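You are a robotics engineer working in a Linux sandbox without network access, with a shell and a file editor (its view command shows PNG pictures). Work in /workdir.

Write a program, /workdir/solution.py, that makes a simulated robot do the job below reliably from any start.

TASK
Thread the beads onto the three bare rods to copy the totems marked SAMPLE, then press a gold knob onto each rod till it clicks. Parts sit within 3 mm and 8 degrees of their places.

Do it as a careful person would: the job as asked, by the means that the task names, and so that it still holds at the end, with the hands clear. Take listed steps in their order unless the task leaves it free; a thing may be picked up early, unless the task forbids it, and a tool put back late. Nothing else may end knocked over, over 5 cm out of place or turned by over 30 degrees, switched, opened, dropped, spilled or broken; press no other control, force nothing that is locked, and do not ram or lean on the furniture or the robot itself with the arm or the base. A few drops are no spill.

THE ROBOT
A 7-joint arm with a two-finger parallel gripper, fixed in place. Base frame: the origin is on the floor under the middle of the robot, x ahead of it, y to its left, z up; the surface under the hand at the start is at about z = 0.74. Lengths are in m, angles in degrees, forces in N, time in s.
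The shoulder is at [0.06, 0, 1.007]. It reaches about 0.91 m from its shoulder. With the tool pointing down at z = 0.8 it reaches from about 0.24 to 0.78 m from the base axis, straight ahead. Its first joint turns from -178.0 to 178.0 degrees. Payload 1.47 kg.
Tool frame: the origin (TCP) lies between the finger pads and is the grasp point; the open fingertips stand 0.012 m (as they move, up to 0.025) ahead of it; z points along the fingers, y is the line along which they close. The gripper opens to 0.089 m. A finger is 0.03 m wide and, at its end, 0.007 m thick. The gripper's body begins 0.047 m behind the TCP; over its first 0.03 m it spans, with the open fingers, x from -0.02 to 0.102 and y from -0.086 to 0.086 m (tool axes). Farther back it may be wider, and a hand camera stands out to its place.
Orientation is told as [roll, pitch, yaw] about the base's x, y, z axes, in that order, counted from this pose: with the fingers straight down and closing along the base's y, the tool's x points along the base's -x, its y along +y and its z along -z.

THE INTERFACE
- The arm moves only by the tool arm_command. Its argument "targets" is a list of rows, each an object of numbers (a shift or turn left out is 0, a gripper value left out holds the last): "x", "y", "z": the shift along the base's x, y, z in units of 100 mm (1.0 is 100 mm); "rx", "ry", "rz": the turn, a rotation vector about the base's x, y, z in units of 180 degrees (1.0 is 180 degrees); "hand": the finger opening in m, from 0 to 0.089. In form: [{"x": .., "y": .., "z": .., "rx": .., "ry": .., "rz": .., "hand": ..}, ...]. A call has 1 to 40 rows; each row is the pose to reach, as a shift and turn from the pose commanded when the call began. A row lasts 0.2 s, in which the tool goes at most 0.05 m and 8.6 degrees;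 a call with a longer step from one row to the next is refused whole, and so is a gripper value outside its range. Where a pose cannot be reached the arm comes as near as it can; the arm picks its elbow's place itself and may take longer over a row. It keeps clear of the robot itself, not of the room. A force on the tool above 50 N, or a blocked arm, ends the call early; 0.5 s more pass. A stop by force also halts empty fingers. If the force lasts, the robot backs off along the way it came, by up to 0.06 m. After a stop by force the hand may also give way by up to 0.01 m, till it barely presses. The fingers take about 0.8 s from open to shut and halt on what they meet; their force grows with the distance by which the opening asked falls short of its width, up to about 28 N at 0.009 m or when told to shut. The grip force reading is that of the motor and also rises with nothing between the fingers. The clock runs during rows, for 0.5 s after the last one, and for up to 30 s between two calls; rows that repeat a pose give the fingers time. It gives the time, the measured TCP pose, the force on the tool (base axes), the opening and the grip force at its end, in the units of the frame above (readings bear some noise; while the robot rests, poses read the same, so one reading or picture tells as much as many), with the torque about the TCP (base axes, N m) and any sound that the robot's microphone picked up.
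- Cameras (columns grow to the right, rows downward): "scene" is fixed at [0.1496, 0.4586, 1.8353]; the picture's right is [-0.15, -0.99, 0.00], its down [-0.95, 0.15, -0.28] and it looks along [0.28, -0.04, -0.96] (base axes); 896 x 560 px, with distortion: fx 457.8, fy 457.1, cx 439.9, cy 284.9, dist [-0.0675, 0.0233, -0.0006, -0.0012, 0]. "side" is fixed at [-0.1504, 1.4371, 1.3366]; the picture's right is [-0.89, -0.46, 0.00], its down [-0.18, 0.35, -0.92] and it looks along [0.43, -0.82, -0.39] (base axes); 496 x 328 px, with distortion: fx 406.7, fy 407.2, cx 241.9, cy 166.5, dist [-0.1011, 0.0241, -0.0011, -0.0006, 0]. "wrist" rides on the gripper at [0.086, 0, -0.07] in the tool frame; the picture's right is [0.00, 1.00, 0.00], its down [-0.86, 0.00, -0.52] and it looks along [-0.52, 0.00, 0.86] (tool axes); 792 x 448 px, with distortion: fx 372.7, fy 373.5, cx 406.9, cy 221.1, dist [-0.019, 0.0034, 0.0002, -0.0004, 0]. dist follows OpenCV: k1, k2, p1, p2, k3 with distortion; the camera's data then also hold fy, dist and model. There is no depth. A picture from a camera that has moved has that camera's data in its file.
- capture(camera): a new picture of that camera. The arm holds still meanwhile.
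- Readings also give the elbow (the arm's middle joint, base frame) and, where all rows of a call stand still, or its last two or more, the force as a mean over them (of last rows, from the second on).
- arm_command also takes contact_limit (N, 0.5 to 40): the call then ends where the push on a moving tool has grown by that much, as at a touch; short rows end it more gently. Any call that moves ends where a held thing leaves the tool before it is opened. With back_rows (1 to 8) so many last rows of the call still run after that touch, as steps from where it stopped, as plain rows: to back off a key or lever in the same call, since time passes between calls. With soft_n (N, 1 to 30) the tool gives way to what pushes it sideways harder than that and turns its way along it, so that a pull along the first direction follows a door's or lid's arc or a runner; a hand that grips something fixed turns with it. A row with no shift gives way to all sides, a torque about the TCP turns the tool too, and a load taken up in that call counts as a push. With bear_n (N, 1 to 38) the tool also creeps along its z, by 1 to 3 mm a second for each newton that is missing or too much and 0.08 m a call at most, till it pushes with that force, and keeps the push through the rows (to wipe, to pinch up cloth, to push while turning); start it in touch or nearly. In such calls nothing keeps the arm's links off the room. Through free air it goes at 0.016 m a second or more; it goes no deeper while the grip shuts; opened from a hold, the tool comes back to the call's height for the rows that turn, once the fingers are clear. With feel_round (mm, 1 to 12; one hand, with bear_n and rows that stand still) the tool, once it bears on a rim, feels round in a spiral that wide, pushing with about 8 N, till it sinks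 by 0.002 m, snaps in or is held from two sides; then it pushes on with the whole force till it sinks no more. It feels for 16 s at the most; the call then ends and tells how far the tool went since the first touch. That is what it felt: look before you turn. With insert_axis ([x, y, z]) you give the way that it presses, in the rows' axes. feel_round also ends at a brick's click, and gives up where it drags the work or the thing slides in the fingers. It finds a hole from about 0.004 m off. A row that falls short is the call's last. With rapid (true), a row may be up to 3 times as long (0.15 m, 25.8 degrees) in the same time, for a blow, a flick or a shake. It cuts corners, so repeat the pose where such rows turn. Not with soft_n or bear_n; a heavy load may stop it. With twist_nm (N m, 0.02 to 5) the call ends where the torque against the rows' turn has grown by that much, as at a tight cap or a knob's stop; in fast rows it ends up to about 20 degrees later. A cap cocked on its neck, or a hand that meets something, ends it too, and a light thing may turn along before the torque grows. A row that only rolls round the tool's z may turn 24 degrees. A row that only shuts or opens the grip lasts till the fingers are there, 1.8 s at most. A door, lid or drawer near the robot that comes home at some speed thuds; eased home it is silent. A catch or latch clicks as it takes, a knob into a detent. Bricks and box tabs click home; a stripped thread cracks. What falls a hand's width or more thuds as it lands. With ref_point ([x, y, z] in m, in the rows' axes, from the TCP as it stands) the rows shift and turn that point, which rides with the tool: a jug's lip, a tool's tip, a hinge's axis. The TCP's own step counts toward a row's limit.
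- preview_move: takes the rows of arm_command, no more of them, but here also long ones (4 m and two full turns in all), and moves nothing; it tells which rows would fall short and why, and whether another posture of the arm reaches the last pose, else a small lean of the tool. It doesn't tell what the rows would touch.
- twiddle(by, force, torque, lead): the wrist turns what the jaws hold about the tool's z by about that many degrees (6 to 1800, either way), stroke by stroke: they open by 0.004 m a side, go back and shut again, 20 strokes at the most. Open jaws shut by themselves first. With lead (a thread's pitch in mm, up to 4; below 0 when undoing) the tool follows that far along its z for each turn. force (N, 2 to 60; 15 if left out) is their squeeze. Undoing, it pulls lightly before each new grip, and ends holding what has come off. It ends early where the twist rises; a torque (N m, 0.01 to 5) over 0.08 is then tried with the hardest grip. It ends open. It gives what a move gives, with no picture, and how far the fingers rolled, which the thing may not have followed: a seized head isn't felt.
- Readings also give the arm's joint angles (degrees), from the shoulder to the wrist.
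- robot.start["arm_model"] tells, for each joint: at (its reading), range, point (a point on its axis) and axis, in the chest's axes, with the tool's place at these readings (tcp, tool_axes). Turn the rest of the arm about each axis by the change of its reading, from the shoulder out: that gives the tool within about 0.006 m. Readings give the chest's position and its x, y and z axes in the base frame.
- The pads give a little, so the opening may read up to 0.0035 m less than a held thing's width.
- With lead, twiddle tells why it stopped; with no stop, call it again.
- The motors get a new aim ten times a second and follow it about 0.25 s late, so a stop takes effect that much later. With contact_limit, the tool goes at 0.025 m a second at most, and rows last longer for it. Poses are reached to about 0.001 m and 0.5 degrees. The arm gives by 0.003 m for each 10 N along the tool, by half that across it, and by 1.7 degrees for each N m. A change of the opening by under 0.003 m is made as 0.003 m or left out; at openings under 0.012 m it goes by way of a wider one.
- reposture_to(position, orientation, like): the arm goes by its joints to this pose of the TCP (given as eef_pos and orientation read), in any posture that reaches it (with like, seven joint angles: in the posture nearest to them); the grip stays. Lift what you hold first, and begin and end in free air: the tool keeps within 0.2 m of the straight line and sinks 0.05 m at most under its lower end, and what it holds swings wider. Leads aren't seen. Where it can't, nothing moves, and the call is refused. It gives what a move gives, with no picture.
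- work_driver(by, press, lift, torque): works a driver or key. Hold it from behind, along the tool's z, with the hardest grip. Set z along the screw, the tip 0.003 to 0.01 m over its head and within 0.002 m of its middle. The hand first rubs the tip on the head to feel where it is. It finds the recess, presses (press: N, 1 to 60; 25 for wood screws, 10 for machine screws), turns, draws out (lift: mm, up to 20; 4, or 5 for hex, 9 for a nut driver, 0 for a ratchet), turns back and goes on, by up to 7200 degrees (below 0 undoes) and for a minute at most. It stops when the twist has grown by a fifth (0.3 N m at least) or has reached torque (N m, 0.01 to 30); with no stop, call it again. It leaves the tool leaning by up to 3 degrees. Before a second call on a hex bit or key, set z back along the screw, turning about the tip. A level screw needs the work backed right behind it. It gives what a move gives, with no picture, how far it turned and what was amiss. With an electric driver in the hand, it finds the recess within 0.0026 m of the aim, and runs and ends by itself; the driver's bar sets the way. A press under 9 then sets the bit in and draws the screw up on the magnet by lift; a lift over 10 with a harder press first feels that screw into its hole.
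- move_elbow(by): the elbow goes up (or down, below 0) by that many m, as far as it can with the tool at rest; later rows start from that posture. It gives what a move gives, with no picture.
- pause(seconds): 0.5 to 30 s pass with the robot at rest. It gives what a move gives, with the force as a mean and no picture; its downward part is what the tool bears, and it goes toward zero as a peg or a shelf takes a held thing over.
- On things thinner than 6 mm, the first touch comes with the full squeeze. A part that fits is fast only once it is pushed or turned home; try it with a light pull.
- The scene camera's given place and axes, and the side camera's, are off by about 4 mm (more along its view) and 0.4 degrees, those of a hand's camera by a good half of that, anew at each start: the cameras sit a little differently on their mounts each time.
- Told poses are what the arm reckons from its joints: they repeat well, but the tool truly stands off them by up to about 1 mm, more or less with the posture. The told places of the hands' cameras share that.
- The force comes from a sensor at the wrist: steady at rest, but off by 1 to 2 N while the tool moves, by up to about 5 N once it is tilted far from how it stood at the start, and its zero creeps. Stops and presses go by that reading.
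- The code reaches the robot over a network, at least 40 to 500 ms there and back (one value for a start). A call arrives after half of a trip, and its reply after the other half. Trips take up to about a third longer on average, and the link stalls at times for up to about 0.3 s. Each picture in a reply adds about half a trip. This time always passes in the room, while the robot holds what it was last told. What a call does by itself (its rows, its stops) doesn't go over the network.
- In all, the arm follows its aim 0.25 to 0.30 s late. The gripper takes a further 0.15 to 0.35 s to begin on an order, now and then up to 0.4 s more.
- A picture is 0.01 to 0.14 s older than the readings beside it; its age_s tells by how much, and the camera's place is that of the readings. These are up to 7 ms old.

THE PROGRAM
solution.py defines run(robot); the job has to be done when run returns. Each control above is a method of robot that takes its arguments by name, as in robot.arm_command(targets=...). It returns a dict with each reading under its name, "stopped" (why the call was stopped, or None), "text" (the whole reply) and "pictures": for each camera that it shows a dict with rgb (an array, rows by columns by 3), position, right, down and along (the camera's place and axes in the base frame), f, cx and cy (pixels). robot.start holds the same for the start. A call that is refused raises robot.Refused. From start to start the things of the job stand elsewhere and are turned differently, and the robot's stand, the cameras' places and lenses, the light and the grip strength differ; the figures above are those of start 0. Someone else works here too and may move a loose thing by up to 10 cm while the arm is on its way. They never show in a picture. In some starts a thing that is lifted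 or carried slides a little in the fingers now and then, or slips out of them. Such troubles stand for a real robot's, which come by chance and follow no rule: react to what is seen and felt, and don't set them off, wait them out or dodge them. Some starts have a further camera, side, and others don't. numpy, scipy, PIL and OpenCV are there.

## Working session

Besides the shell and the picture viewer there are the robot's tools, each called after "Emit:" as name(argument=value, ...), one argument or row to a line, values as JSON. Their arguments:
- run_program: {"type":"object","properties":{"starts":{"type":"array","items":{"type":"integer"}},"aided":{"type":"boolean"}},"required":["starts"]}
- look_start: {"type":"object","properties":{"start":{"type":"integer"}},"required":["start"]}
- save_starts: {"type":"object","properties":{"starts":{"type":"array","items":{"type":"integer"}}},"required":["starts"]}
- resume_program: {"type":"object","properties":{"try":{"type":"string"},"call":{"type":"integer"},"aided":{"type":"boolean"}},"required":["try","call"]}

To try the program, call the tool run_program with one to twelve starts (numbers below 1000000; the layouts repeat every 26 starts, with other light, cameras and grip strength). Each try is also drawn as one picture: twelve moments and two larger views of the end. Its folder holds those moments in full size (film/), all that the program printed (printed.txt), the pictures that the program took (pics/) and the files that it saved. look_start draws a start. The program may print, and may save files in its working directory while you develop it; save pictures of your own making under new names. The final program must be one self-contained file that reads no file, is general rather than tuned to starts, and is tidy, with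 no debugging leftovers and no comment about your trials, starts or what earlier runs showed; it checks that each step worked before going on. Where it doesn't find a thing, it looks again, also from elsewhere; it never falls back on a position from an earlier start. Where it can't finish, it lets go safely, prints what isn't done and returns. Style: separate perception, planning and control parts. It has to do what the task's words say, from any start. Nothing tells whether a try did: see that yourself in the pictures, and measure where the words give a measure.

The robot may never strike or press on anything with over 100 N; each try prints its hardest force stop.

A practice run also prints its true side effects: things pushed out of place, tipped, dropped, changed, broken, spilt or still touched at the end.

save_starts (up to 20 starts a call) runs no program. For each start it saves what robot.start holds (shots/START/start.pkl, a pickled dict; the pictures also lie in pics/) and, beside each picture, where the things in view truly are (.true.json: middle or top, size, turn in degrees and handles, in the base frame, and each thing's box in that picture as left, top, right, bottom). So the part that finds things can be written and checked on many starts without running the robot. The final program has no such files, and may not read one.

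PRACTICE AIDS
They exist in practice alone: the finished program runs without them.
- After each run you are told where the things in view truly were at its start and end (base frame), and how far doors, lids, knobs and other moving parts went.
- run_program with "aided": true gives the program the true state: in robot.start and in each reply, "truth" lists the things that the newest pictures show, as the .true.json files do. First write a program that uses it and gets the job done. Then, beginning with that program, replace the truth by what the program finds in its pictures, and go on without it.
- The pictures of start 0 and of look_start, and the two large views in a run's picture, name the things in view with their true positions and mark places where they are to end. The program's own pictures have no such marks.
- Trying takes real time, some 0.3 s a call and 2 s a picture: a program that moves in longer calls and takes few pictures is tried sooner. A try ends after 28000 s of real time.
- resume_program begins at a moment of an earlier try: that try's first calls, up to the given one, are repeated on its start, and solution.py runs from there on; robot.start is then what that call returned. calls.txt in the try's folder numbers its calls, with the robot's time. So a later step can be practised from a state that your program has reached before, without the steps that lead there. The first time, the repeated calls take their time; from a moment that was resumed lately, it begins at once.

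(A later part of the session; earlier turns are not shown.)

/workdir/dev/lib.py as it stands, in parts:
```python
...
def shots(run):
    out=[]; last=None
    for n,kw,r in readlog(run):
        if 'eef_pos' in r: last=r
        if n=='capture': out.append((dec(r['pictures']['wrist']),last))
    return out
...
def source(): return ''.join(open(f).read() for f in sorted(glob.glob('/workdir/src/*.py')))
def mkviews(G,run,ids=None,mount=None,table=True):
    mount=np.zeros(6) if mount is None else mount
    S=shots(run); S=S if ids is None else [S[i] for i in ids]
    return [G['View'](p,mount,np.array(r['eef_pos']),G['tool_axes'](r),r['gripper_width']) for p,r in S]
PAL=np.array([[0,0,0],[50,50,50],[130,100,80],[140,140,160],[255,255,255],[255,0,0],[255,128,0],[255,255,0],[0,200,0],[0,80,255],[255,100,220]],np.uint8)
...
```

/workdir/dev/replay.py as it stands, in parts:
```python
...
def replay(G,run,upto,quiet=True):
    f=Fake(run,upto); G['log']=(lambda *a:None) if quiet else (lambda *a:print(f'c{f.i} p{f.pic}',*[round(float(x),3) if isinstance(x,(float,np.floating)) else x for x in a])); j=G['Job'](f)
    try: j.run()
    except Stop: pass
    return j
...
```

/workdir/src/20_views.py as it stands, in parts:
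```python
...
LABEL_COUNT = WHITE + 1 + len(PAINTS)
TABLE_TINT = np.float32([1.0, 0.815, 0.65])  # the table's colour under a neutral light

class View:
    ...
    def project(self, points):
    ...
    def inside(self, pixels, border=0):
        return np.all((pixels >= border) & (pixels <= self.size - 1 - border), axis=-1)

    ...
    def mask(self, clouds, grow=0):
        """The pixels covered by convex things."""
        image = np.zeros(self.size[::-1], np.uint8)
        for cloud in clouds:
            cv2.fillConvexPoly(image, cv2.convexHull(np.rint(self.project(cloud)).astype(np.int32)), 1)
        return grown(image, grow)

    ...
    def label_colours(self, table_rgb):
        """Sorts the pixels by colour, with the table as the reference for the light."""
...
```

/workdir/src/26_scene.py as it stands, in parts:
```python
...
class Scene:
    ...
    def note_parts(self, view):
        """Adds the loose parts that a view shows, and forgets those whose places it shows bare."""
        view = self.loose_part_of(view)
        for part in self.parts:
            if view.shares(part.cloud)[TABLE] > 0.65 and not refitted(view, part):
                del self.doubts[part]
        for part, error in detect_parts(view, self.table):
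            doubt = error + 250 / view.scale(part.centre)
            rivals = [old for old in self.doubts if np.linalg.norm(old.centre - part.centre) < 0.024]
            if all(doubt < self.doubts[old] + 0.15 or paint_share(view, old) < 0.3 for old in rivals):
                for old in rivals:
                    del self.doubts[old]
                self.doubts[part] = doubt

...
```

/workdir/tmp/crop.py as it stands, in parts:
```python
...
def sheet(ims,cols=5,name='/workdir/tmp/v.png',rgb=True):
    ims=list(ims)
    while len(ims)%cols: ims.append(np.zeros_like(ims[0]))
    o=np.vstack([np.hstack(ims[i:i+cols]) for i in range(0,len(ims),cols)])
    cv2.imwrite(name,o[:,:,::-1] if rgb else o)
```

```bash
cd /workdir && cat src/50_job.py; cat dev/rec.py; cat dev/replay.py; cat dev/exp_entry.py; cat tmp/d.sh; cat dev/lib.py
```

```text
# ======================================================================================
# The job
# ======================================================================================

HOVER = 0.03  # of a held part over the rod's tip while it is lined up


class Job:
    """The steps of the job, each of which checks its outcome."""

    def __init__(self, robot):
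        self.arm, self.scene = Arm(robot), Scene()
        camera = robot.start["pictures"]["scene"]
        along = np.array(camera["along"])
        self.workplace = camera["position"] + along * (TABLE_Z - camera["position"][2]) / along[2]
        self.grip = None  # the held part, in the tool frame
        self.tilt_at_pick = 0.0

    # ---------------------------------------------------------------- moving and looking

    def look(self):
        arm = self.arm
        view = View(arm.picture(), self.scene.mount, arm.position, arm.axes, arm.opening)
        if self.scene.light is not None:
            view.label_colours(self.scene.light)
        return view

    def past_grip(self, view):
        """A view without the held part."""
        return view.without([self.grip.carried_to(view.tcp, view.tool_axes).cloud]) if self.grip else view

    def route_to(self, goal, hand=None, rod=None, but=None):
        opening = max(self.arm.opening, hand or 0.0)
        return plan_route(room_of(self.scene, but, rod), self.arm.pose, goal, opening)

    def travel(self, goal, hand=None, rod=None):
        length, angle = self.arm.pose.span(goal)
        if length > 0.012 or angle > 10:
            self.arm.follow(self.route_to(goal, hand, rod)[:-1], hand)
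            self.arm.raise_elbow()
        self.arm.follow([goal], hand)

    # ---------------------------------------------------------------- getting to know the scene

    def sweep(self, shift):
        heading = azimuth(self.workplace)
        views = []
        for pose in survey_poses(heading, 1 if azimuth(self.arm.pose.p) > heading else -1, shift):
            if not views:
                self.arm.follow([raised(self.arm.pose, 1.12)], hand=0.0)
                self.arm.reposture(pose)
            self.arm.follow([pose])
            self.arm.raise_elbow()
            view = self.look()
            views.append(self.past_grip(view))
        return views

    def survey(self):
        """Finds the things, calibrates the camera on them and reads the sample."""
        scene, views = self.scene, []
        for shift in (0, 15, -15):
            views += self.sweep(shift)
            if scene.find_fixtures(views, self.workplace):
                break
        else:
            raise Trouble("the base and the sample were not both found")
        fronts = sample_poses(scene.sample, room_of(scene))
        side = 1 if not fronts or fronts[0].turn > 0 else -1
        for pose in calibration_poses(scene.base.centre, side):
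            if posture_for(pose).feasible and room_of(scene).clearance(pose, 0.0) > 0.02:
                self.travel(pose)
                views.append(self.look())
        for view in views:
            scene.note_parts(view)
        scene.calibrate(views)
        self.read_sample(fronts, views)

    def read_sample(self, poses, others):
        scene, fronts = self.scene, []
        for pose in poses:
            self.travel(pose)
            fronts.append(self.look())
            on_hand = [part.kind for part in scene.parts]
            steady = read_sample(scene.sample, fronts[-2:], others, on_hand)
            wanted = sum(scene.sample.stacks, [])
            log("sample", steady, [[name_of(kind) for kind in stack] for stack in scene.sample.stacks])
            if steady and all(wanted.count(kind) <= on_hand.count(kind) for kind in wanted):
                break
        if not fronts:
            raise Trouble("the sample can't be seen from the front")
        if cosd(scene.base.heading - scene.sample.heading) < 0:
            scene.base.heading += 180
        scene.base.rod_lengths = tuple(height_of(stack) + ROD_SPARE for stack in scene.sample.stacks)

    def search(self, kind):
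        """A loose part of this kind; where none is known, the table is looked over again."""
        for shift in (None, 0, 17, -17):
            if shift is not None:
                log("SEARCH", name_of(kind), shift)
                for view in self.sweep(shift):
                    self.scene.update(view)
            parts = [part for part in self.scene.parts if part.kind == kind]
            if parts:
                return min(parts, key=self.scene.doubts.get)
        raise Hopeless(f"no loose {name_of(kind)} was found")

    # ---------------------------------------------------------------- taking and setting down

    def check_on(self, part):
        """Looks at a part and what is round it, and gives the part as it lies now."""
        view = self.look()
        if not self.scene.update(view):
            self.find_base_again()
            raise Trouble("the base has been moved")
        seen = self.scene.confirm(view, part)
        if not seen:
            raise Trouble(f"the {name_of(part.kind)} is not where it was")
        return seen

    def find_base_again(self):
        views = self.sweep(0)
        if not self.scene.follow_base(*views):
            raise Trouble("the base was not found again")

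    def pick(self, part, grasp):
        arm, name, opening = self.arm, name_of(part.kind), opening_for(part.shape)
        log("pick", name, part.centre, "turn", grasp.pose(part).turn, "tilt", grasp.tilt)
        *high, _ = self.route_to(backed_off(grasp.pose(part), LOOK_BACK), opening)
        arm.follow(high, opening)
        arm.raise_elbow()
        for by in (LOOK_BACK, 0.036):
            part = self.check_on(part)
            pose = grasp.pose(part)
            if grasp_hazard(room_of(self.scene, but=part), pose, opening) == np.inf:
                raise Trouble(f"something is in the way at the {name}")
            arm.follow([backed_off(pose, by)])
        if not arm.feel_to(pose, 8.0) and np.linalg.norm(arm.position - pose.p) > 0.003:
            raise Trouble(f"the fingers met something on their way to the {name}")
        arm.set_fingers(0.0)
        log("gripped", part.centre, arm.opening, arm.force)
        self.grip = replace(grasp.grip(part), centre=(part.centre - arm.position) @ arm.axes * [1, 0, 1])
        del self.scene.doubts[part]
        if abs(arm.opening + 0.0004 - 2 * part.shape.radius) > 0.0022 and abs(wrap(2 * grasp.aslant)) * (not part.upright) < 1:
            self.let_go()
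            raise Trouble(f"the fingers missed the {name}")
        arm.follow([backed_off(pose, LOOK_BACK)])

    def let_go(self):
        self.arm.set_fingers(max(opening_for(self.grip.shape), self.arm.opening + 0.01))
        self.grip = None

    def put_down(self, index=None):
        """Sets the held part on a free spot of the table, from where it can be taken to a rod."""
        arm, grip = self.arm, self.grip
        pose = plan_put_down(self.scene, grip, self.tilt_at_pick, index, arm.pose)
        if not pose:
            raise Trouble("there is no free spot to set the part down")
        log("put down", pose.p, "turn", pose.turn, "tilt", pose.tilt)
        self.travel(backed_off(pose, LOOK_BACK))
        arm.follow([backed_off(pose, 0.02)])
        arm.feel_to(pose, 5.0)
        self.scene.doubts[grip.carried_to(arm.position, arm.axes)] = 2.0
        self.let_go()
        arm.follow([backed_off(pose, LOOK_BACK)])

    def fetch(self, kind, index):
        """Takes up a part so that it can go onto a rod. Where it lies awkwardly, it is shifted first."""
        for _ in range(3):
            part = self.search(kind)
            direct = plan_grasp(self.scene, part, index, self.arm.pose)
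            grasp = direct or plan_lifting(self.scene, part, self.arm.pose)
            if not grasp:
                break
            self.tilt_at_pick = grasp.tilt
            self.pick(part, grasp)
            if direct:
                return
            self.put_down(index)
        raise Trouble(f"there is no way to grasp the {name_of(kind)}")

    # ---------------------------------------------------------------- threading and pressing

    def line_up(self, index):
        """Holds the part over a rod and looks where both truly are. Gives the hand's turn and the depth to go."""
        arm, scene = self.arm, self.scene
        for _ in range(4):
            depth = threading_depth(self.grip, scene.base.free_length(index))
            plan = plan_threading(room_of(scene, rod=index), self.grip, scene.base.tip(index), depth, arm.pose)
            if not plan:
                raise BadGrip("the part can't be brought onto the rod as it is held")
            hover = upright_pose(self.grip, scene.base.tip(index) + UP * HOVER, plan[0])
            self.travel(hover, rod=index)
            view = self.look()
            self.grip, error = fit_held(view, self.grip)
            if error > 1.1:
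                raise BadGrip("the part has turned in the fingers")
            if not scene.follow_base(self.past_grip(view)):
                self.find_base_again()
                continue
            length, angle = hover.span(upright_pose(self.grip, scene.base.tip(index) + UP * HOVER, plan[0]))
            log("line up", index, "turn", plan[0], "tilt", hover.tilt, "depth", depth, "fit", error, "off", length * 1000, angle)
            if length < 0.006 and angle < 6:
                return plan[0], threading_depth(self.grip, scene.base.free_length(index))
        raise Trouble("the part could not be lined up with the rod")

    def thread(self, index):
        """Lowers the held part onto a rod and lets it go. A touch at the tip tells which way the hole lies."""
        arm = self.arm
        aside = np.zeros(3)
        for _ in range(5):
            turn, depth = self.line_up(index)
            tip = self.scene.base.tip(index) + aside
            arm.follow([upright_pose(self.grip, tip + UP * 0.004, turn)])
            unloaded = arm.force
            arrived = arm.feel_to(upright_pose(self.grip, tip - UP * depth, turn), 13.0)
            sunk = tip[2] - self.grip.carried_to(arm.position, arm.axes).foot[2]
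            log("sunk", arrived, sunk * 1000, (arm.force - unloaded) @ np.array([level(arm.pose.heading), level(arm.pose.heading + 90), UP]).T)
            if sunk > min(depth - 0.0015, 0.009):
                break
            push = at_height(arm.force - unloaded, 0)
            aside = aside + 0.0009 * push / max(np.linalg.norm(push), 0.6)
            arm.follow([arm.pose.shifted(UP * HOVER)])
        else:
            raise BadGrip("the part does not go onto the rod")
        self.let_go()
        arm.follow([arm.pose.shifted(UP * (sunk + 0.045))])

    def is_on_rod(self, kind, index, view):
        """Tells whether a view shows a part on top of a stack, and notes it if so."""
        stacks = [stack + [kind] * (i == index) for i, stack in enumerate(self.scene.base.stacks)]
        base = replace(self.scene.base, stacks=stacks)
        log("on the rod", paint_share(view, base.parts(index)[-1]), misfit(view, base.parts(index)[-1]))
        if shows(view, base.parts(index)[-1]):
            self.scene.base = base
        return self.scene.base is base

    def look_at_rod(self, index):
        """A view of the base from over a rod."""
        top = self.scene.base.tip(index) + UP * 0.05
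        option = plan_pressing(room_of(self.scene), top, self.arm.pose)
        if not option:
            raise Trouble("the rod is out of reach")
        self.travel(pressing_pose(top, *option), hand=0.06)
        view = self.look()
        if not self.scene.follow_base(view):
            self.find_base_again()
        self.scene.note_parts(view)
        return view

    def put_on(self, kind, index):
        """Gets a part of this kind onto a rod."""
        for _ in range(7):
            handled = self.grip is not None
            try:
                if not self.grip:
                    self.fetch(kind, index)
                handled = True
                self.thread(index)
                if self.is_on_rod(kind, index, self.look()):
                    return
            except Hopeless:
                raise
            except Trouble as trouble:
                log("TROUBLE", trouble)
                self.recover(trouble, index)
            if handled and not self.grip and self.is_on_rod(kind, index, self.look_at_rod(index)):
                return
        raise Trouble(f"the {name_of(kind)} could not be put on its rod")

    def recover(self, trouble, index):
        arm = self.arm
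        if self.grip and arm.opening < 2 * self.grip.shape.radius - 0.012:
            log("LOST", arm.position)
            self.let_go()
        arm.follow([backed_off(arm.pose, 0.05)])
        if self.grip and isinstance(trouble, BadGrip):
            self.put_down(index)

    def press(self, index):
        """Presses a knob down with the shut fingertips till it clicks."""
        arm, scene = self.arm, self.scene
        for force in (22.0, 28.0, 34.0):
            top = scene.base.tip(index) + UP * (KNOB.height - SOCKET_DEPTH)
            option = plan_pressing(room_of(scene, rod=index), top, arm.pose)
            if not option:
                raise Trouble("the knob is out of reach")
            self.travel(pressing_pose(top + UP * HOVER, *option), hand=0.0, rod=index)
            scene.follow_base(self.look())
            top = scene.base.tip(index) + UP * (KNOB.height - SOCKET_DEPTH)
            arm.follow([pressing_pose(top + UP * 0.012, *option)])
            arm.sounds = ""
            touched = not arm.feel_to(pressing_pose(top - UP * 0.008, *option), 4.0, step=0.003)
            log("press", option, touched, (arm.position + fingertip(0.0) * arm.axes[:, 2] - top) * 1000, arm.force)
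            if touched:
                arm.feel_to(arm.pose.shifted(giving_way(arm.axes, -1.4 * force * UP) - UP * 0.003), force, step=0.002)
            log("pressed", (arm.position + fingertip(0.0) * arm.axes[:, 2] - top) * 1000, arm.force, arm.sounds)
            arm.follow([pressing_pose(top + UP * HOVER, *option)])
            if "snap" in arm.sounds or "click" in arm.sounds:
                return
        raise Trouble("the knob did not click")

    def run(self):
        self.survey()
        for index, totem in enumerate(self.scene.sample.stacks):
            for kind in totem:
                self.put_on(kind, index)
        for index in range(3):
            self.put_on(GOLD_KNOB, index)
            self.press(index)
        self.arm.follow([raised(self.arm.pose, 1.08)])


def run(robot):
    Job(robot).run()


class Recorder:
    def __init__(s,robot):
        import pickle; s.r=robot; s.start=robot.start; s.Refused=robot.Refused; s.f=open('log.pkl','wb'); s.pk=pickle; s.n=0; s.pics=0; s.put('start',{},robot.start)
    def put(s,name,kw,r):
        r=dict(r); r.pop('text',None) if name=='arm_command' else None
        if r.get('pictures'): r['pictures']={k:dict(v,rgb=cv2.imencode('.png',v['rgb'],[cv2.IMWRITE_PNG_COMPRESSION,1])[1]) for k,v in r['pictures'].items()}
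        s.pk.dump((name,kw,r),s.f); s.f.flush()
        if r.get('heard'): log('HEARD',r['heard'])
        if r.get('stopped') and not 'contact_limit' in kw: log('STOPPED',r['stopped'])
        if 'clock' in r: s.clock=r['clock']
    def __getattr__(s,name):
        def call(**kw):
            s.n+=1; s.pics+=name=='capture'
            try: r=getattr(s.r,name)(**kw)
            except s.r.Refused as e:
                s.put(name,kw,{'refused':str(e)}); raise
            s.put(name,kw,r); return r
        return call
_run=run; _R=[]; _LOG=open('dev.txt','w')
def log(*a):
    R=_R[0] if _R else None
    print(f'c{R.n} p{R.pics-1} t{R.clock:.0f}' if R else '',*[np.round(x,4 if np.abs(x).max()<1.5 else 1) if isinstance(x,np.ndarray) else round(float(x),3) if isinstance(x,(float,np.floating)) else x for x in a],file=_LOG,flush=True)
def run(robot):
    np.set_printoptions(suppress=True); _R.append(Recorder(robot)); _run(_R[0])
"""Replays a run's log to the current source: returns the Job at call n (perception recomputed)."""
from lib import *
class Stop(Exception): pass
class Fake:
    class Refused(Exception): pass
    def __init__(s,run,upto):
        s.L=readlog(run); s.start=s.fix(s.L[0][2]); s.i=0; s.upto=upto; s.pic=-1
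    def fix(s,r): return dict(r,pictures={k:dec(v) for k,v in r['pictures'].items()}) if r.get('pictures') else r
    def __getattr__(s,name):
        def call(**kw):
            s.i+=1
            if s.i>s.upto or s.i>=len(s.L): raise Stop
            n,k,r=s.L[s.i]
            if n!=name: print('DIVERGED',s.i,n,name); raise Stop
            s.pic+=n=='capture'
            if 'refused' in r: raise s.Refused(r['refused'])
            return s.fix(r)
        return call
def replay(G,run,upto,quiet=True):
    f=Fake(run,upto); G['log']=(lambda *a:None) if quiet else (lambda *a:print(f'c{f.i} p{f.pic}',*[round(float(x),3) if isinstance(x,(float,np.floating)) else x for x in a])); j=G['Job'](f)
    try: j.run()
    except Stop: pass
    return j
def truth_at(run):
    """truth per picture index"""
    return [{t['name'].replace(' bead',''):t for t in (r.get('truth') or [])} for n,kw,r in readlog(run) if n=='capture']

def restore(robot,run,upto):
    import sys,pickle,os; sys.path.insert(0,'/workdir/dev'); import replay
    L=log; j=replay.replay(globals(),run,upto); globals()['log']=L
    j.arm.robot=robot; return j
def run(robot):
    j=restore(robot,'013_start47',40); arm,sc=j.arm,j.scene; turn=15
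    def trial(name,off):
        j.line_up(); tip=sc.base.tip(0); h=arm.pose.heading; o=(off[0]*level(h)+off[1]*level(h+90))/1000
        P=lambda d:upright_pose(j.grip,tip+o-UP*d,turn)
        arm.follow([P(-0.003)]); f0=arm.force
        if name=='slow': ok=arm._send(steps_along([arm.pose,P(0.012)],0.0015),contact_limit=8)
        if name=='hard': ok=arm._send(steps_along([arm.pose,P(0.012)],0.003),contact_limit=16)
        if name=='soft': ok=arm._send(steps_along([arm.pose,P(0.012)],0.003),contact_limit=16,soft_n=2)
        foot=j.grip.carried_to(arm.position,arm.axes).foot; R=np.array([level(h),level(h+90),UP])
        log('TRIAL',name,off,ok,'foot',R@(foot-tip)*1000,'F',R@(arm.force-f0),(arm.reading['stopped'] or '')[:30])
        arm.follow([arm.pose.shifted(UP*(tip[2]+HOVER-foot[2]))])
    for name in ('slow','hard','soft'):
        for off in ((0,0),(1,0),(-1,0),(0,1),(0,-1),(2,0),(-2,0),(0,2),(0,-2)): trial(name,off)
    j.line_up()
#!/bin/bash
# dev log of the last run that matches $1, compacted
cd /workdir/runs; cat $(ls | grep "${1:-.}" | tail -1)/dev.txt | python3 -c "
import sys,re
for l in sys.stdin:
    l=re.sub(r' +',' ',l.strip()).replace('[ ','[').replace(' ]',']'); l=re.sub(r'(?<![\d.])((?!0\.[0-9]{3,4}\b)\d+\.\d)\d+',r'\1',l); h=l.split(' ',3); b=h[3]
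    new=b.split()[0] in ('pick','TROUBLE','press','sample','put','SEARCH','LOST')
    print('\n'+' '.join(h[:2])+' '+b if new else ' | '+b,end='')
print()"
import sys,glob,pickle,json,cv2,numpy as np,time
sys.path.insert(0,'/workdir/tmp')
from crop import crop,sheet
np.set_printoptions(suppress=True,precision=4,linewidth=170)
def readlog(run):
    f=open(glob.glob(f'/workdir/runs/{run}*/log.pkl')[0] if not run.startswith('/') else run+'/log.pkl','rb'); out=[]
    while True:
        try: out.append(pickle.load(f))
        except (EOFError,pickle.UnpicklingError): return out
def dec(p): return dict(p,rgb=cv2.imdecode(p['rgb'],1))
def shots(run):
    out=[]; last=None
    for n,kw,r in readlog(run):
        if 'eef_pos' in r: last=r
        if n=='capture': out.append((dec(r['pictures']['wrist']),last))
    return out
def truth(start):
    T={}
    for f in glob.glob(f'/workdir/shots/{start%26}/pics/*.true.json'):
        for t in json.load(open(f))['things']: T[t['name'].replace(' bead','')]=t
    return T
def source(): return ''.join(open(f).read() for f in sorted(glob.glob('/workdir/src/*.py')))
def mkviews(G,run,ids=None,mount=None,table=True):
    mount=np.zeros(6) if mount is None else mount
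    S=shots(run); S=S if ids is None else [S[i] for i in ids]
    return [G['View'](p,mount,np.array(r['eef_pos']),G['tool_axes'](r),r['gripper_width']) for p,r in S]
PAL=np.array([[0,0,0],[50,50,50],[130,100,80],[140,140,160],[255,255,255],[255,0,0],[255,128,0],[255,255,0],[0,200,0],[0,80,255],[255,100,220]],np.uint8)
def aim(run):
    c=readlog(run)[0][2]['pictures']['scene']; return c['position']+c['along']*(0.74-c['position'][2])/c['along'][2]
def show(G,v,things,ctr=None,h=None,S=260,reach=3,gamma=0.8,text=None):
    C=[c for t in things for c in t.contours(v,reach)]; allp=np.concatenate([c[1] for c in C])
    ctr=(allp.min(0)+allp.max(0))/2 if ctr is None else ctr; h=np.ptp(allp,axis=0).max()*0.62+2 if h is None else h
    im=crop((255*(v.rgb/255.)**gamma).astype(np.uint8),ctr[0],ctr[1],h,S).copy(); T=lambda x:tuple(np.round(((x-ctr+h)*S/(2*h)-0.5)*16).astype(int))
    for p in allp: cv2.circle(im,T(p),8,(0,255,255),-1,cv2.LINE_AA,4)
    for t in things:
        P,N,O=G['measure_edges'](v,t,reach); k=~np.isnan(O)
        for p in v.project(P[k])+N[k]*O[k,None]: cv2.circle(im,T(p),8,(255,0,0),-1,cv2.LINE_AA,4)
    if text: cv2.putText(im,text,(3,14),0,0.45,(255,255,0),1)
    return im
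```

```bash
cd /workdir && tmp/d.sh 015 | cut -c1-330; ls runs/015_start47; cat tmp/crop.py
```

```text
 | ELBOW 0.052 0.052 13.7 | ELBOW 0.112 0.061 15.7
c30 p10 sample True [['green bell', 'white ball', 'pink disc', 'yellow barrel', 'blue diamond'], ['blue bell', 'yellow disc', 'red ball', 'white disc', 'green barrel', 'pink diamond', 'blue disc'], ['orange bell', 'blue barrel', 'white diamond', 'green disc', 'yellow ball']]
c30 p10 pick green bell [0.3437 0.0659 0.745] turn 0.0 tilt 0 | gripped [0.3429 0.0661 0.745] 0.048 [0. -0.1 0.1] | base [-0.8638 0.0845] 0.461 | line up 0 turn 15 tilt 0.0 depth 0.0 fit 0.358 off 1.4 0.536 | sunk True 60.2 [0.0302 -0.1382 0.1] | on the rod 0.927 1.0
c46 p14 pick white ball [0.4079 -0.1464 0.756] turn 0.0 tilt 0 | gripped [0.4071 -0.1465 0.756] 0.038 [0.2 0.2 0.] | base [0.2083 0.3486] 0.496 | line up 0 turn 15 tilt 0.0 depth 0.0 fit 0.322 off 2.2 2.2 | sunk True 59.7 [-3.5 0.8 1.8] | on the rod 0.201 0.806
c62 p18 pick pink disc [0.3105 -0.0133 0.746] turn 0.0 tilt 0 | gripped [0.3097 -0.0135 0.746] 0.052 [0.1 0. -0.1] | base [0.1535 -0.3448] 0.505 | line up 0 turn 15 tilt 0.0 depth 0.0 fit 0.235 off 1.0 0.654 | sunk True 60.0 [0.1382 0.0302 0.] | on the rod 0.821 1.3
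c78 p22 pick yellow barrel [0.5624 -0.0461 0.754] turn 0.0 tilt 0 | gripped [0.5608 -0.0458 0.754] 0.0 [0.3 -0.1 0.] | base [0.0631 0.3542] 0.457 | line up 0 turn 0 tilt 0.0 depth 0.0 fit 0.274 off 1.1 0.368 | sunk True 60.1 [-0.0953 0.0304 0.3] | on the rod 0.745 1.1
c94 p26 pick blue diamond [0.3993 -0.0273 0.752] turn -30.0 tilt 0 | gripped [0.3989 -0.027 0.752] 0.045 [0.2 0. 0.1] | base [0.0962 -0.1782] 0.558 | line up 0 turn 15 tilt 0.0 depth 0.036 fit 0.267 off 1.3 0.259 | sunk True 35.8 [-3.5 1. 1.9] | on the rod 0.753 0.551
c110 p30 pick blue bell [0.3302 0.3077 0.745] turn 0.0 tilt 0 | gripped [0.3294 0.3089 0.745] 0.048 [0.5 0.1 -0.1] | base [0.0383 -0.3353] 0.546 | line up 1 turn 0 tilt 0.0 depth 0.0 fit 0.344 off 0.537 1.0 | sunk False 2.2 [-0.1111 -0.0875 0.] | base [-0.0543 0.0] 0.535 | line up 1 turn 0 tilt 0.891 depth 0.0 fit 0.553 off 6.2 
c141 p38 pick yellow disc [0.8088 -0.1606 0.746] turn 0.0 tilt 15 | gripped [0.8075 -0.1608 0.746] 0.052 [0.6 0.1 0.3] | base [0.0363 -0.0547] 0.5 | line up 1 turn 0 tilt 15.0 depth 0.0 fit 0.218 off 0.951 0.132 | sunk True 59.0 [-3. -0.3 3.] | on the rod 0.8 1.2
c157 p42 pick red ball [0.4968 0.3168 0.756] turn 0.0 tilt 0 | gripped [0.4962 0.3181 0.756] 0.038 [0.1 0. 0.2] | base [-0.1851 0.0045] 0.564 | line up 1 turn 0 tilt 0.0 depth 0.0 fit 0.318 off 1.8 2.2 | sunk True 59.3 [-3.8 1.1 1.7] | on the rod 0.758 0.855
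c173 p46 pick white disc [0.323 0.4556 0.746] turn 0.0 tilt 0 | gripped [0.3223 0.4555 0.746] 0.0 [-0.6 -0.2 2.9]
c181 p48 TROUBLE the fingers missed the white disc
c182 p48 SEARCH white disc 0 | ELBOW 0.0 0.0 -13.1 | ELBOW 0.112 0.058 -15.2
c200 p55 pick white disc [0.3068 0.4026 0.746] turn 0.0 tilt 0 | gripped [0.3059 0.4023 0.746] 0.051 [0.3 -0.1 0.2] | base [0.4092 0.1538] 0.537 | line up 1 turn 0 tilt 0.0 depth 0.0 fit 0.251 off 0.645 0.174 | sunk False 2.7 [-0.3213 -0.1636 0.] | base [0.0538 -0.1464] 0.557 | line up 1 turn 0 tilt 0.079 depth 0.0 fit 0.217 off
c221 p60 pick green barrel [0.3918 0.1659 0.754] turn 0.0 tilt 0 | gripped [0.3921 0.1663 0.754] 0.0 [0. 0. 0.7] | base [0.0138 0.097] 0.633 | line up 1 turn 0 tilt 0.0 depth 0.0 fit 0.355 off 0.841 0.097 | sunk True 59.9 [-0.0116 -0.0993 0.1] | on the rod 0.667 0.841
c237 p64 pick pink diamond [0.5457 -0.2308 0.752] turn 0.0 tilt 0 | gripped [0.5447 -0.2313 0.752] 0.045 [0.1 0.1 0.1] | base [-0.0562 0.0583] 0.604 | line up 1 turn 0 tilt 0.0 depth 0.048 fit 0.224 off 0.862 0.316 | sunk True 47.6 [-3.3 -0.7 2.3] | on the rod 0.733 0.951
c253 p68 pick blue disc [0.6936 -0.153 0.746] turn 0.0 tilt 0 | gripped [0.6925 -0.1536 0.746] 0.051 [0.1 -0.2 0.1] | base [-0.1737 0.0057] 0.668 | line up 1 turn 0 tilt 0.0 depth 0.024 fit 0.227 off 1.0 0.502 | sunk False 3.6 [-0.1745 0.2226 -0.3] | base [0.1475 -0.0685] 0.6 | line up 1 turn 0 tilt -0.1 depth 0.024 fit 0.2 off 
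c281 p75 pick orange bell [0.276 -0.2432 0.745] turn 0.0 tilt 0 | ELBOW 0.074 0.0 -19.7
c284 p76 TROUBLE the orange bell is not where it was
c285 p76 SEARCH orange bell 0 | ELBOW 0.111 0.059 15.6
c302 p83 pick orange bell [0.2752 -0.2432 0.745] turn 0.0 tilt 0
c306 p85 TROUBLE the orange bell is not where it was
c307 p85 SEARCH orange bell 0 | ELBOW 0.051 0.051 13.2 | ELBOW 0.1 0.071 18.3
c325 p92 pick orange bell [0.2754 -0.2435 0.745] turn 0.0 tilt 0
c329 p94 TROUBLE the orange bell is not where it was
c330 p94 SEARCH orange bell 0 | ELBOW 0.053 0.053 13.8 | ELBOW 0.113 0.063 16.0
c348 p101 pick orange bell [0.2756 -0.2433 0.745] turn 0.0 tilt 0
c352 p103 TROUBLE the orange bell is not where it was
c353 p103 SEARCH orange bell 0 | ELBOW 0.051 0.051 13.1 | ELBOW 0.1 0.061 15.8
c371 p110 pick orange bell [0.2755 -0.243 0.745] turn 0.0 tilt 0 | gripped [0.2743 -0.2428 0.745] 0.048 [0.5 0. 0.4] | base [-0.368 0.3133] 0.588 | line up 2 turn -45 tilt 0.0 depth 0.0 fit 0.315 off 0.273 0.215 | sunk False 2.5 [-0.9155 -0.9284 0.9] | base [-0.0258 -0.011] 0.641 | line up 2 turn -45 tilt 0.084 depth 0.0 fit 0.2
c392 p115 pick blue barrel [0.3936 0.509 0.754] turn 0.0 tilt 0 | ELBOW 0.052 0.044 29.8 | gripped [0.3931 0.5086 0.754] 0.0 [0.3 -0.1 0.6] | base [-0.1102 -0.2102] 0.598 | line up 2 turn -45 tilt 0.0 depth 0.0 fit 0.323 off 1.0 0.559 | sunk True 59.2 [-3.4 -0.4 1.6] | on the rod 0.454 0.942
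c409 p119 pick white diamond [0.3144 -0.1689 0.752] turn 0.0 tilt 0 | ELBOW 0.0 0.061 -17.2 | gripped [0.3142 -0.1682 0.752] 0.045 [0.4 0.1 0.5] | base [0.213 0.1284] 0.642 | line up 2 turn -45 tilt 0.0 depth 0.0 fit 0.353 off 0.766 0.6 | sunk True 59.9 [0.0763 -0.0646 0.] | on the rod 0.772 1.2
c426 p123 pick green disc [0.6459 -0.0321 0.746] turn 0.0 tilt 0 | gripped [0.6452 -0.0324 0.746] 0.051 [0.4 -0.2 0.5] | base [0.301 -0.0062] 0.738 | line up 2 turn -45 tilt 0.0 depth 0.056 fit 0.266 off 1.6 0.413 | sunk False 3.2 [-0.1167 -0.2939 0.1] | base [-0.3631 -0.2806] 0.709 | line up 2 turn -45 tilt -0.378 depth 0.056 f
c447 p128 pick yellow ball [0.6071 0.2101 0.756] turn 0.0 tilt 0 | gripped [0.6066 0.211 0.756] 0.038 [0.6 -0.1 0.5] | base [0.1889 -0.2951] 0.791 | line up 2 turn -45 tilt 0.0 depth 0.044 fit 0.479 off 2.1 1.9 | sunk False 3.9 [0.0118 -0.1409 -0.1] | base [0.0863 0.0644] 0.784 | line up 2 turn -45 tilt 1.8 depth 0.044 fit 0.616
c468 p133 pick gold knob [0.6907 0.2413 0.7523] turn 56.1 tilt 0 | gripped [0.6903 0.2414 0.7523] 0.024 [0.6 -0.2 0.7]
c476 p135 put down [0.5109 0.2972 0.7663] turn 75.0 tilt 0
c482 p135 pick gold knob [0.5764 0.0499 0.7523] turn 24.3 tilt 0 | gripped [0.5756 0.0 0.7523] 0.024 [0.5 -0.3 0.4]
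c490 p137 put down [0.5295 -0.2668 0.766] turn 75.0 tilt 0
c496 p137 pick gold knob [0.6574 0.3815 0.7523] turn 10.1 tilt 0 | gripped [0.6567 0.3812 0.7523] 0.025 [0.4 -0.1 0.7]
c504 p139 put down [0.4256 0.3974 0.7667] turn 75.0 tilt 0
c510 p139 TROUBLE there is no way to grasp the gold knob
c511 p139 pick gold knob [0.5139 0.2972 0.7523] turn -109.3 tilt 48 | gripped [0.5124 0.2969 0.7523] 0.024 [0.5 -0.3 0.7] | base [0.062 0.5896] 0.678 | line up 0 turn 0 tilt -51.0 depth 0.007 fit 0.357 off 1.5 1.0 | sunk True 5.7 [0.4723 0.1642 0.2] | on the rod 0.846 0.888 | base [0.0558 -0.5508] 0.728
c532 p144 press (np.int64(0), 0) True [0.3378 0.3334 0.425] [0.5 -0.3 1.1] | HEARD snap | pressed [2.2 1.1 -1.] [-4.9 -1.7 19.8] snap
calls.txt
dev.txt
film
film.png
log.pkl
pics
printed.txt
solution.py
import sys,pickle,glob,cv2,numpy as np
def load(run,i):
    return pickle.load(open(glob.glob(f'/workdir/runs/{run}*/snap_{i:03d}_*.pkl')[0],'rb'))
def crop(im,u,v,h,S=300):
    M=np.array([[2*h/S,0,u-h+h/S],[0,2*h/S,v-h+h/S]])
    return cv2.warpAffine(im,M,(S,S),flags=cv2.INTER_CUBIC|cv2.WARP_INVERSE_MAP)
def sheet(ims,cols=5,name='/workdir/tmp/v.png',rgb=True):
    ims=list(ims)
    while len(ims)%cols: ims.append(np.zeros_like(ims[0]))
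    o=np.vstack([np.hstack(ims[i:i+cols]) for i in range(0,len(ims),cols)])
    cv2.imwrite(name,o[:,:,::-1] if rgb else o)
```

View /workdir/start0/pics/000_scene.png

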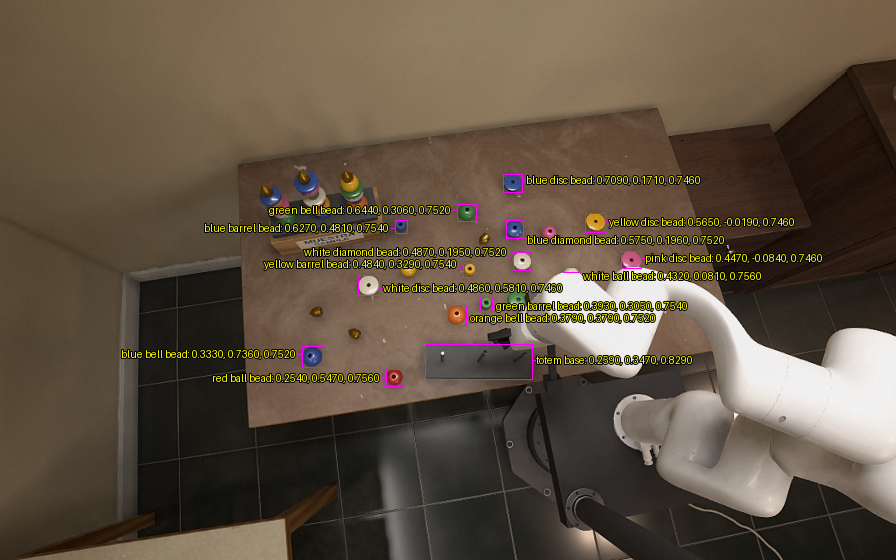

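```bash
cd /workdir && cat > tmp/a.py <<'E'
import sys; sys.path.insert(0,'dev')
from lib import *
S=shots('015')
sheet([cv2.resize(S[i][0]['rgb'],None,fx=0.8,fy=0.8) for i in (76,85,47,48)],2)
E
python3 tmp/a.py
```

```text
(no output)
```

View /workdir/tmp/v.png

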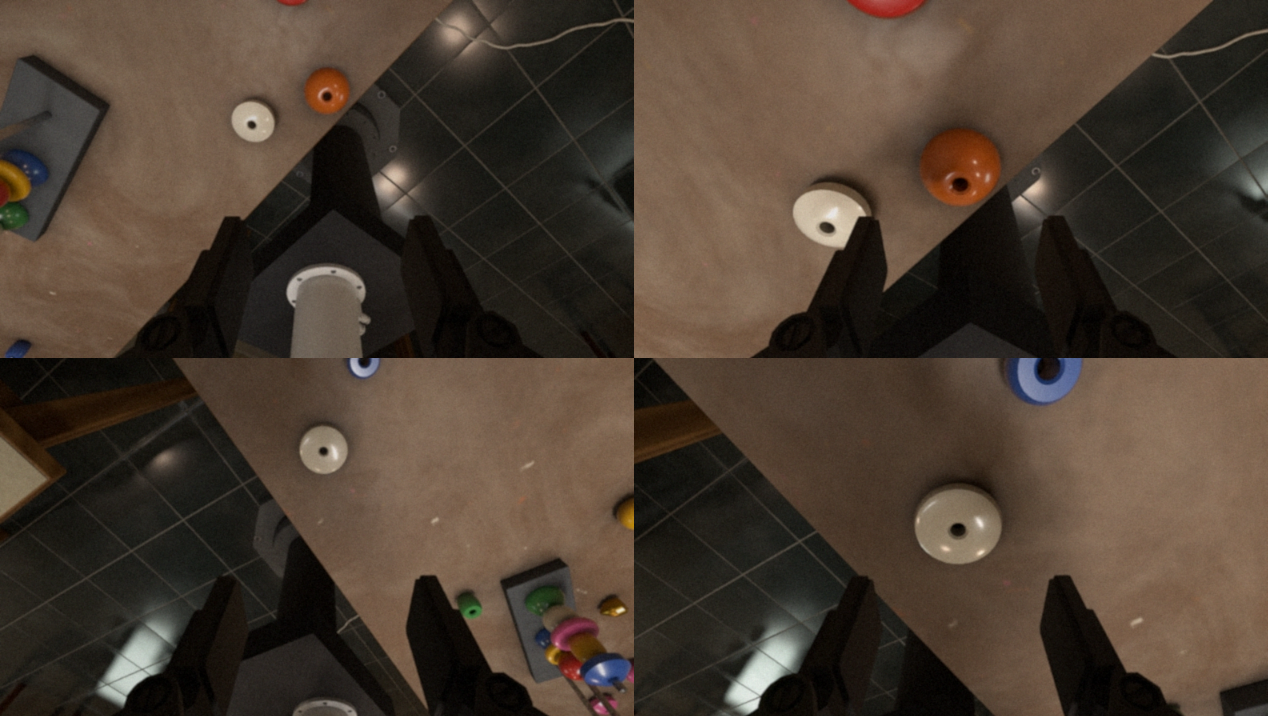

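```bash
cd /workdir && cat > tmp/a.py <<'E'
import sys; sys.path.insert(0,'dev')
from lib import *
import replay
G={}; exec(source(),G)
j=replay.replay(G,'015_start47',31)
sc=j.scene
V=mkviews(G,'015',mount=sc.mount)
print(sc.light,sc.mount)
for p in sc.parts:
    if p.colour in('orange','red','yellow','gold'):
        out=[]
        for i,v in enumerate(V[:135]):
            if not v.inside(v.project(p.centre),10): continue
            if v.labels is None: v.label_colours(sc.light)
            m=v.mask([p.cloud])&~v.hidden
            b=cv2.GaussianBlur(v.rgb.astype(np.float32),(0,0),0.8)*np.float32(G['TABLE_TINT']/sc.light)
            h,s,val=cv2.split(cv2.cvtColor(b,cv2.COLOR_RGB2HSV)); k=m&(s>0.58)
            if k.sum()>0.5*m.sum() and k.sum()>100: out.append((i,*np.round(np.percentile(G['wrap'](h[k]),[10,50,90])).astype(int),round(float(np.median(val[k])),1)))
        print(p.colour,p.shape.name,' '.join(f'{o[0]}:{o[1]}/{o[2]}/{o[3]},{o[4]}' for o in (out[:6]+out[-8:] if len(out)>14 else out)))
sheet([cv2.resize(PAL[V[i].labels],None,fx=0.6,fy=0.6) for i in (76,85)],2)
E
python3 tmp/a.py
```

```text
[131.6299 105.4881  84.7391] [-0.0004 -0.0006  0.0015  0.0031 -0.0043 -0.0014]
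orange bell 0:22/23/24,1.4 1:22/23/24,1.2 8:22/23/24,1.4 11:22/23/24,1.2 15:22/23/24,1.2 16:21/23/23,1.1 95:22/23/24,1.3 96:22/23/24,1.1 102:21/23/24,1.2 103:20/22/23,0.9 104:22/23/24,1.3 105:22/23/24,1.2 111:21/23/24,1.2 112:20/22/23,0.9
gold knob 2:31/35/38,0.6 3:31/35/38,0.6 4:31/35/38,0.6 5:32/35/37,0.6 8:32/35/39,0.6 49:31/35/38,0.6 119:32/35/39,0.7 122:31/35/39,0.6 123:32/35/39,0.7 126:32/35/39,0.7 127:31/35/39,0.6 128:31/35/40,0.6 131:31/35/39,0.7 133:31/35/39,0.7
yellow disc 5:37/41/42,1.5 6:37/41/42,1.4 9:33/40/42,1.2 10:36/41/42,1.2 39:37/39/40,1.3 40:35/38/40,1.0
red ball 0:5/6/10,1.3 1:5/6/10,1.2 2:4/6/10,1.2 3:5/7/13,0.9 7:5/6/11,1.0 8:5/6/12,1.0 35:4/6/12,1.1 36:4/6/11,1.1 37:4/6/11,1.0 38:4/6/11,1.0 41:4/6/11,1.1 42:4/6/11,1.1 43:5/7/12,0.8 44:5/8/13,0.6
yellow ball 0:35/41/43,1.5 1:37/41/43,1.4 2:34/41/43,1.4 4:36/41/42,1.3 5:35/41/42,1.3 8:36/41/43,1.4 122:33/41/43,1.3 123:33/41/43,1.4 124:34/41/42,1.2 126:33/40/43,1.4 127:33/40/43,1.3 128:34/41/43,1.3 129:34/39/41,1.1 130:32/36/38,0.8
gold knob 0:32/37/41,0.9 1:32/36/40,0.8 2:31/36/40,0.7 7:31/36/41,0.7 8:32/36/41,0.7 9:32/37/43,0.7 127:32/36/44,0.7 128:32/36/43,0.7 129:30/34/38,0.6 130:28/33/38,0.6 131:32/37/43,0.7 132:31/36/43,0.7 133:32/36/43,0.7 134:30/33/37,0.5
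red disc 0:4/5/9,1.4 1:4/6/11,1.4 9:5/6/11,1.3 13:5/7/11,1.3 14:6/8/15,0.8 15:4/5/9,1.4 86:4/5/8,1.2 87:4/6/11,1.2 95:4/5/9,1.3 96:4/6/10,1.3 104:4/5/9,1.3 105:4/6/10,1.3 124:5/6/11,1.2 129:5/7/13,1.1
yellow barrel 0:35/41/42,1.5 1:36/40/41,1.5 2:33/40/43,1.0 7:35/40/41,1.2 8:34/38/40,1.2 9:35/41/43,1.2 13:33/40/43,1.2 14:33/40/42,1.1 17:33/40/42,1.1 18:33/40/42,1.1 21:33/40/42,1.1 22:33/40/42,1.2 23:33/41/43,1.2 24:31/36/38,0.8
gold knob 2:31/35/39,0.7 4:31/35/42,0.7 5:31/35/38,0.6 8:31/35/39,0.6 9:31/35/37,0.6 39:30/34/39,0.6 118:27/33/37,0.6 119:29/34/38,0.6 123:29/34/38,0.6 124:30/34/38,0.5 128:29/34/38,0.6 131:29/34/38,0.6 133:30/34/38,0.6 134:32/35/40,0.5
```

View /workdir/tmp/v.png

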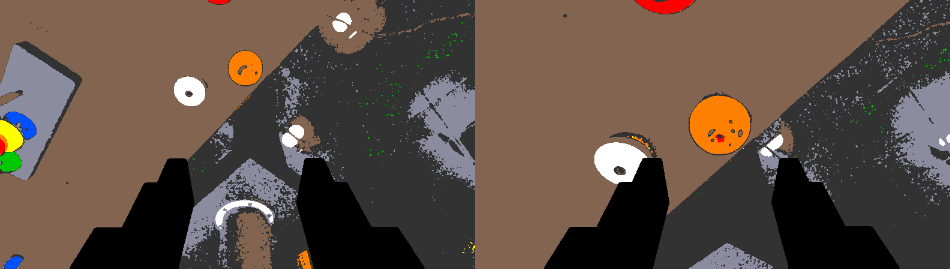

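```bash
cd /workdir && cat > tmp/a.py <<'E'
import sys; sys.path.insert(0,'dev')
from lib import *
import replay
G={}; exec(source(),G)
j=replay.replay(G,'015_start47',31)
sc=j.scene
for v in mkviews(G,'015',[76,85,94],mount=sc.mount):
    v.label_colours(sc.light)
    print([(G['name_of'](p.kind),round(e,2)) for p,e in G['detect_parts'](v,sc.table)])
E
python3 tmp/a.py; ls runs; grep -h TRIAL runs/01*/dev.txt | sed 's/  */ /g' | cut -c1-140; grep -h -A1 -B1 'sunk False' runs/015*/dev.txt | sed 's/  */ /g' | cut -c1-140 | grep -v base
```

```text
[('white diamond', 0.23), ('orange bell', 0.23), ('yellow bell', 0.23)]
[('orange bell', 0.26), ('yellow bell', 0.25)]
[('orange bell', 0.23), ('yellow bell', 0.23)]
002_start1
004_start0
005_start0
006_start21
007_start21
008_start21
009_start21
010_start21
011_start26
011_start30
011_start33
012_start27
012_start34
012_start39
012_start48
013_start47
014_start47
015_start47
c3 p0 t116 TRIAL slow (0, 0) False foot [ 0.3 -0.1 -1.6] F [-0.9196 0.2332 0.9 ] stopped in row 8: the force on
c7 p1 t121 TRIAL slow (1, 0) False foot [ 0.7141 -0.3964 -1.1662] F [-0.805 0.0444 0.6 ] stopped in row 8: the force on
c11 p2 t126 TRIAL slow (-1, 0) True foot [ -1.2 0. -12.1] F [0. 0. 0.] 
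c15 p3 t132 TRIAL slow (0, 1) True foot [ 0. 0.7 -11.8] F [-0.03 0.1382 0. ] 
c19 p4 t137 TRIAL slow (0, -1) False foot [ 0.5 -0.3 -1.7] F [-0.4804 0.547 0.8 ] stopped in row 8: the force on
c23 p5 t142 TRIAL slow (2, 0) False foot [ 2. 0.2 -0.5] F [-0.8359 0.1768 0.7 ] stopped in row 7: the force on
c27 p6 t148 TRIAL slow (-2, 0) True foot [ -0.9 1. -11.2] F [2.6 1.3 1.5] 
c31 p7 t152 TRIAL slow (0, 2) False foot [-0.6 0.3 -2.8] F [-1.1 -2.3 -0.5] stopped in row 9: the force on
c35 p8 t158 TRIAL slow (0, -2) False foot [ 0.4 -0.2 -1.8] F [-0.2578 0.523 0.8 ] stopped in row 9: the force on
c39 p9 t162 TRIAL hard (0, 0) True foot [ 0.1 0.3 -11.5] F [-0.1 2.5 1.1] 
c43 p10 t167 TRIAL hard (1, 0) False foot [ 0.7 0.5 -2.4] F [-0.9877 0.8686 0.7 ] stopped in row 7: the force on
c47 p11 t172 TRIAL hard (-1, 0) True foot [ -0.7 0.7 -11.7] F [0.6 2.5 1.2] 
c51 p12 t176 TRIAL hard (0, 1) True foot [ 0.4 0.5 -12.3] F [-0.2224 0.0232 0. ] 
c55 p13 t181 TRIAL hard (0, -1) True foot [ 0.8 0.1 -12.2] F [0.3 2.7 0.2] 
c59 p14 t186 TRIAL hard (2, 0) False foot [ 2.2 0.1 -2. ] F [-0.7597 0.4826 0.4 ] stopped in row 7: the force on
c63 p15 t190 TRIAL hard (-2, 0) True foot [ -0.7 0.6 -10.8] F [2.4 1.3 1.5] 
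c67 p16 t195 TRIAL hard (0, 2) True foot [ -0.5 0.5 -11.7] F [ 0.2 -2.7 0.8] 
c71 p17 t200 TRIAL hard (0, -2) False foot [-0.2 -1.2 -3.4] F [-0.9478 0.3763 -0.1 ] stopped in row 7: the force on
c75 p18 t205 TRIAL soft (0, 0) True foot [ -0.2 -0.4 -12.3] F [ 0.0843 -0.0538 0.1 ] 
c79 p19 t210 TRIAL soft (1, 0) False foot [-0. -0.1 -3.2] F [-2. -0.6 -0.9] stopped in row 7: the force on
c83 p20 t214 TRIAL soft (-1, 0) True foot [ -1.2 0.1 -11.9] F [ 0.0295 -0.1383 0. ] 
c87 p21 t219 TRIAL soft (0, 1) False foot [-0.3 -0. -3. ] F [ 0.0541 0.0841 -0.6 ] stopped in row 7: the force on
c91 p22 t224 TRIAL soft (0, -1) True foot [ 0.4 -0.6 -12.1] F [-0.1679 0.1087 0. ] 
c95 p23 t228 TRIAL soft (2, 0) False foot [ 2.1 -0.4 -2.6] F [-1.6 0.2 13.3] 
c121 p33 t228 line up 1 turn 0 tilt 0.0 depth 0.06 fit 0.344 off 0.537 1.096
c123 p33 t231 sunk False 2.275 [-0.1111 -0.0875 0. ]
--
c131 p36 t238 line up 1 turn 0 tilt 19.715 depth 0.06 fit 0.327 off 1.221 1.085
c133 p36 t242 sunk False 1.613 [-0.0994 0.0113 0.4 ]
--
c211 p58 t374 line up 1 turn 0 tilt 0.0 depth 0.06 fit 0.251 off 0.645 0.174
c213 p58 t378 sunk False 2.734 [-0.3213 -0.1636 0. ]
--
c264 p71 t462 line up 1 turn 0 tilt 0.0 depth 0.024 fit 0.227 off 1.06 0.502
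c266 p71 t465 sunk False 3.637 [-0.1745 0.2226 -0.3 ]
--
c271 p73 t470 line up 1 turn 0 tilt 8.404 depth 0.023 fit 0.27 off 0.826 0.944
c273 p73 t473 sunk False 4.745 [-0.7069 -0.0156 0.3 ]
--
c382 p113 t646 line up 2 turn -45 tilt 0.0 depth 0.06 fit 0.315 off 0.273 0.215
c384 p113 t649 sunk False 2.55 [-0.9155 -0.9284 0.9 ]
--
c437 p126 t740 line up 2 turn -45 tilt 0.0 depth 0.056 fit 0.266 off 1.639 0.413
c439 p126 t743 sunk False 3.212 [-0.1167 -0.2939 0.1 ]
--
c458 p131 t774 line up 2 turn -45 tilt 0.0 depth 0.044 fit 0.479 off 2.164 1.919
c460 p131 t778 sunk False 3.924 [ 0.0118 -0.1409 -0.1 ]
c463 p132 t780 line up 2 turn -45 tilt 1.835 depth 0.044 fit 0.616 off 1.096 1.516
c465 p132 t784 sunk False 11.945 [ 2.5 -0.6 -1.3]
c468 p133 t786 on the rod 0.862 0.783
```

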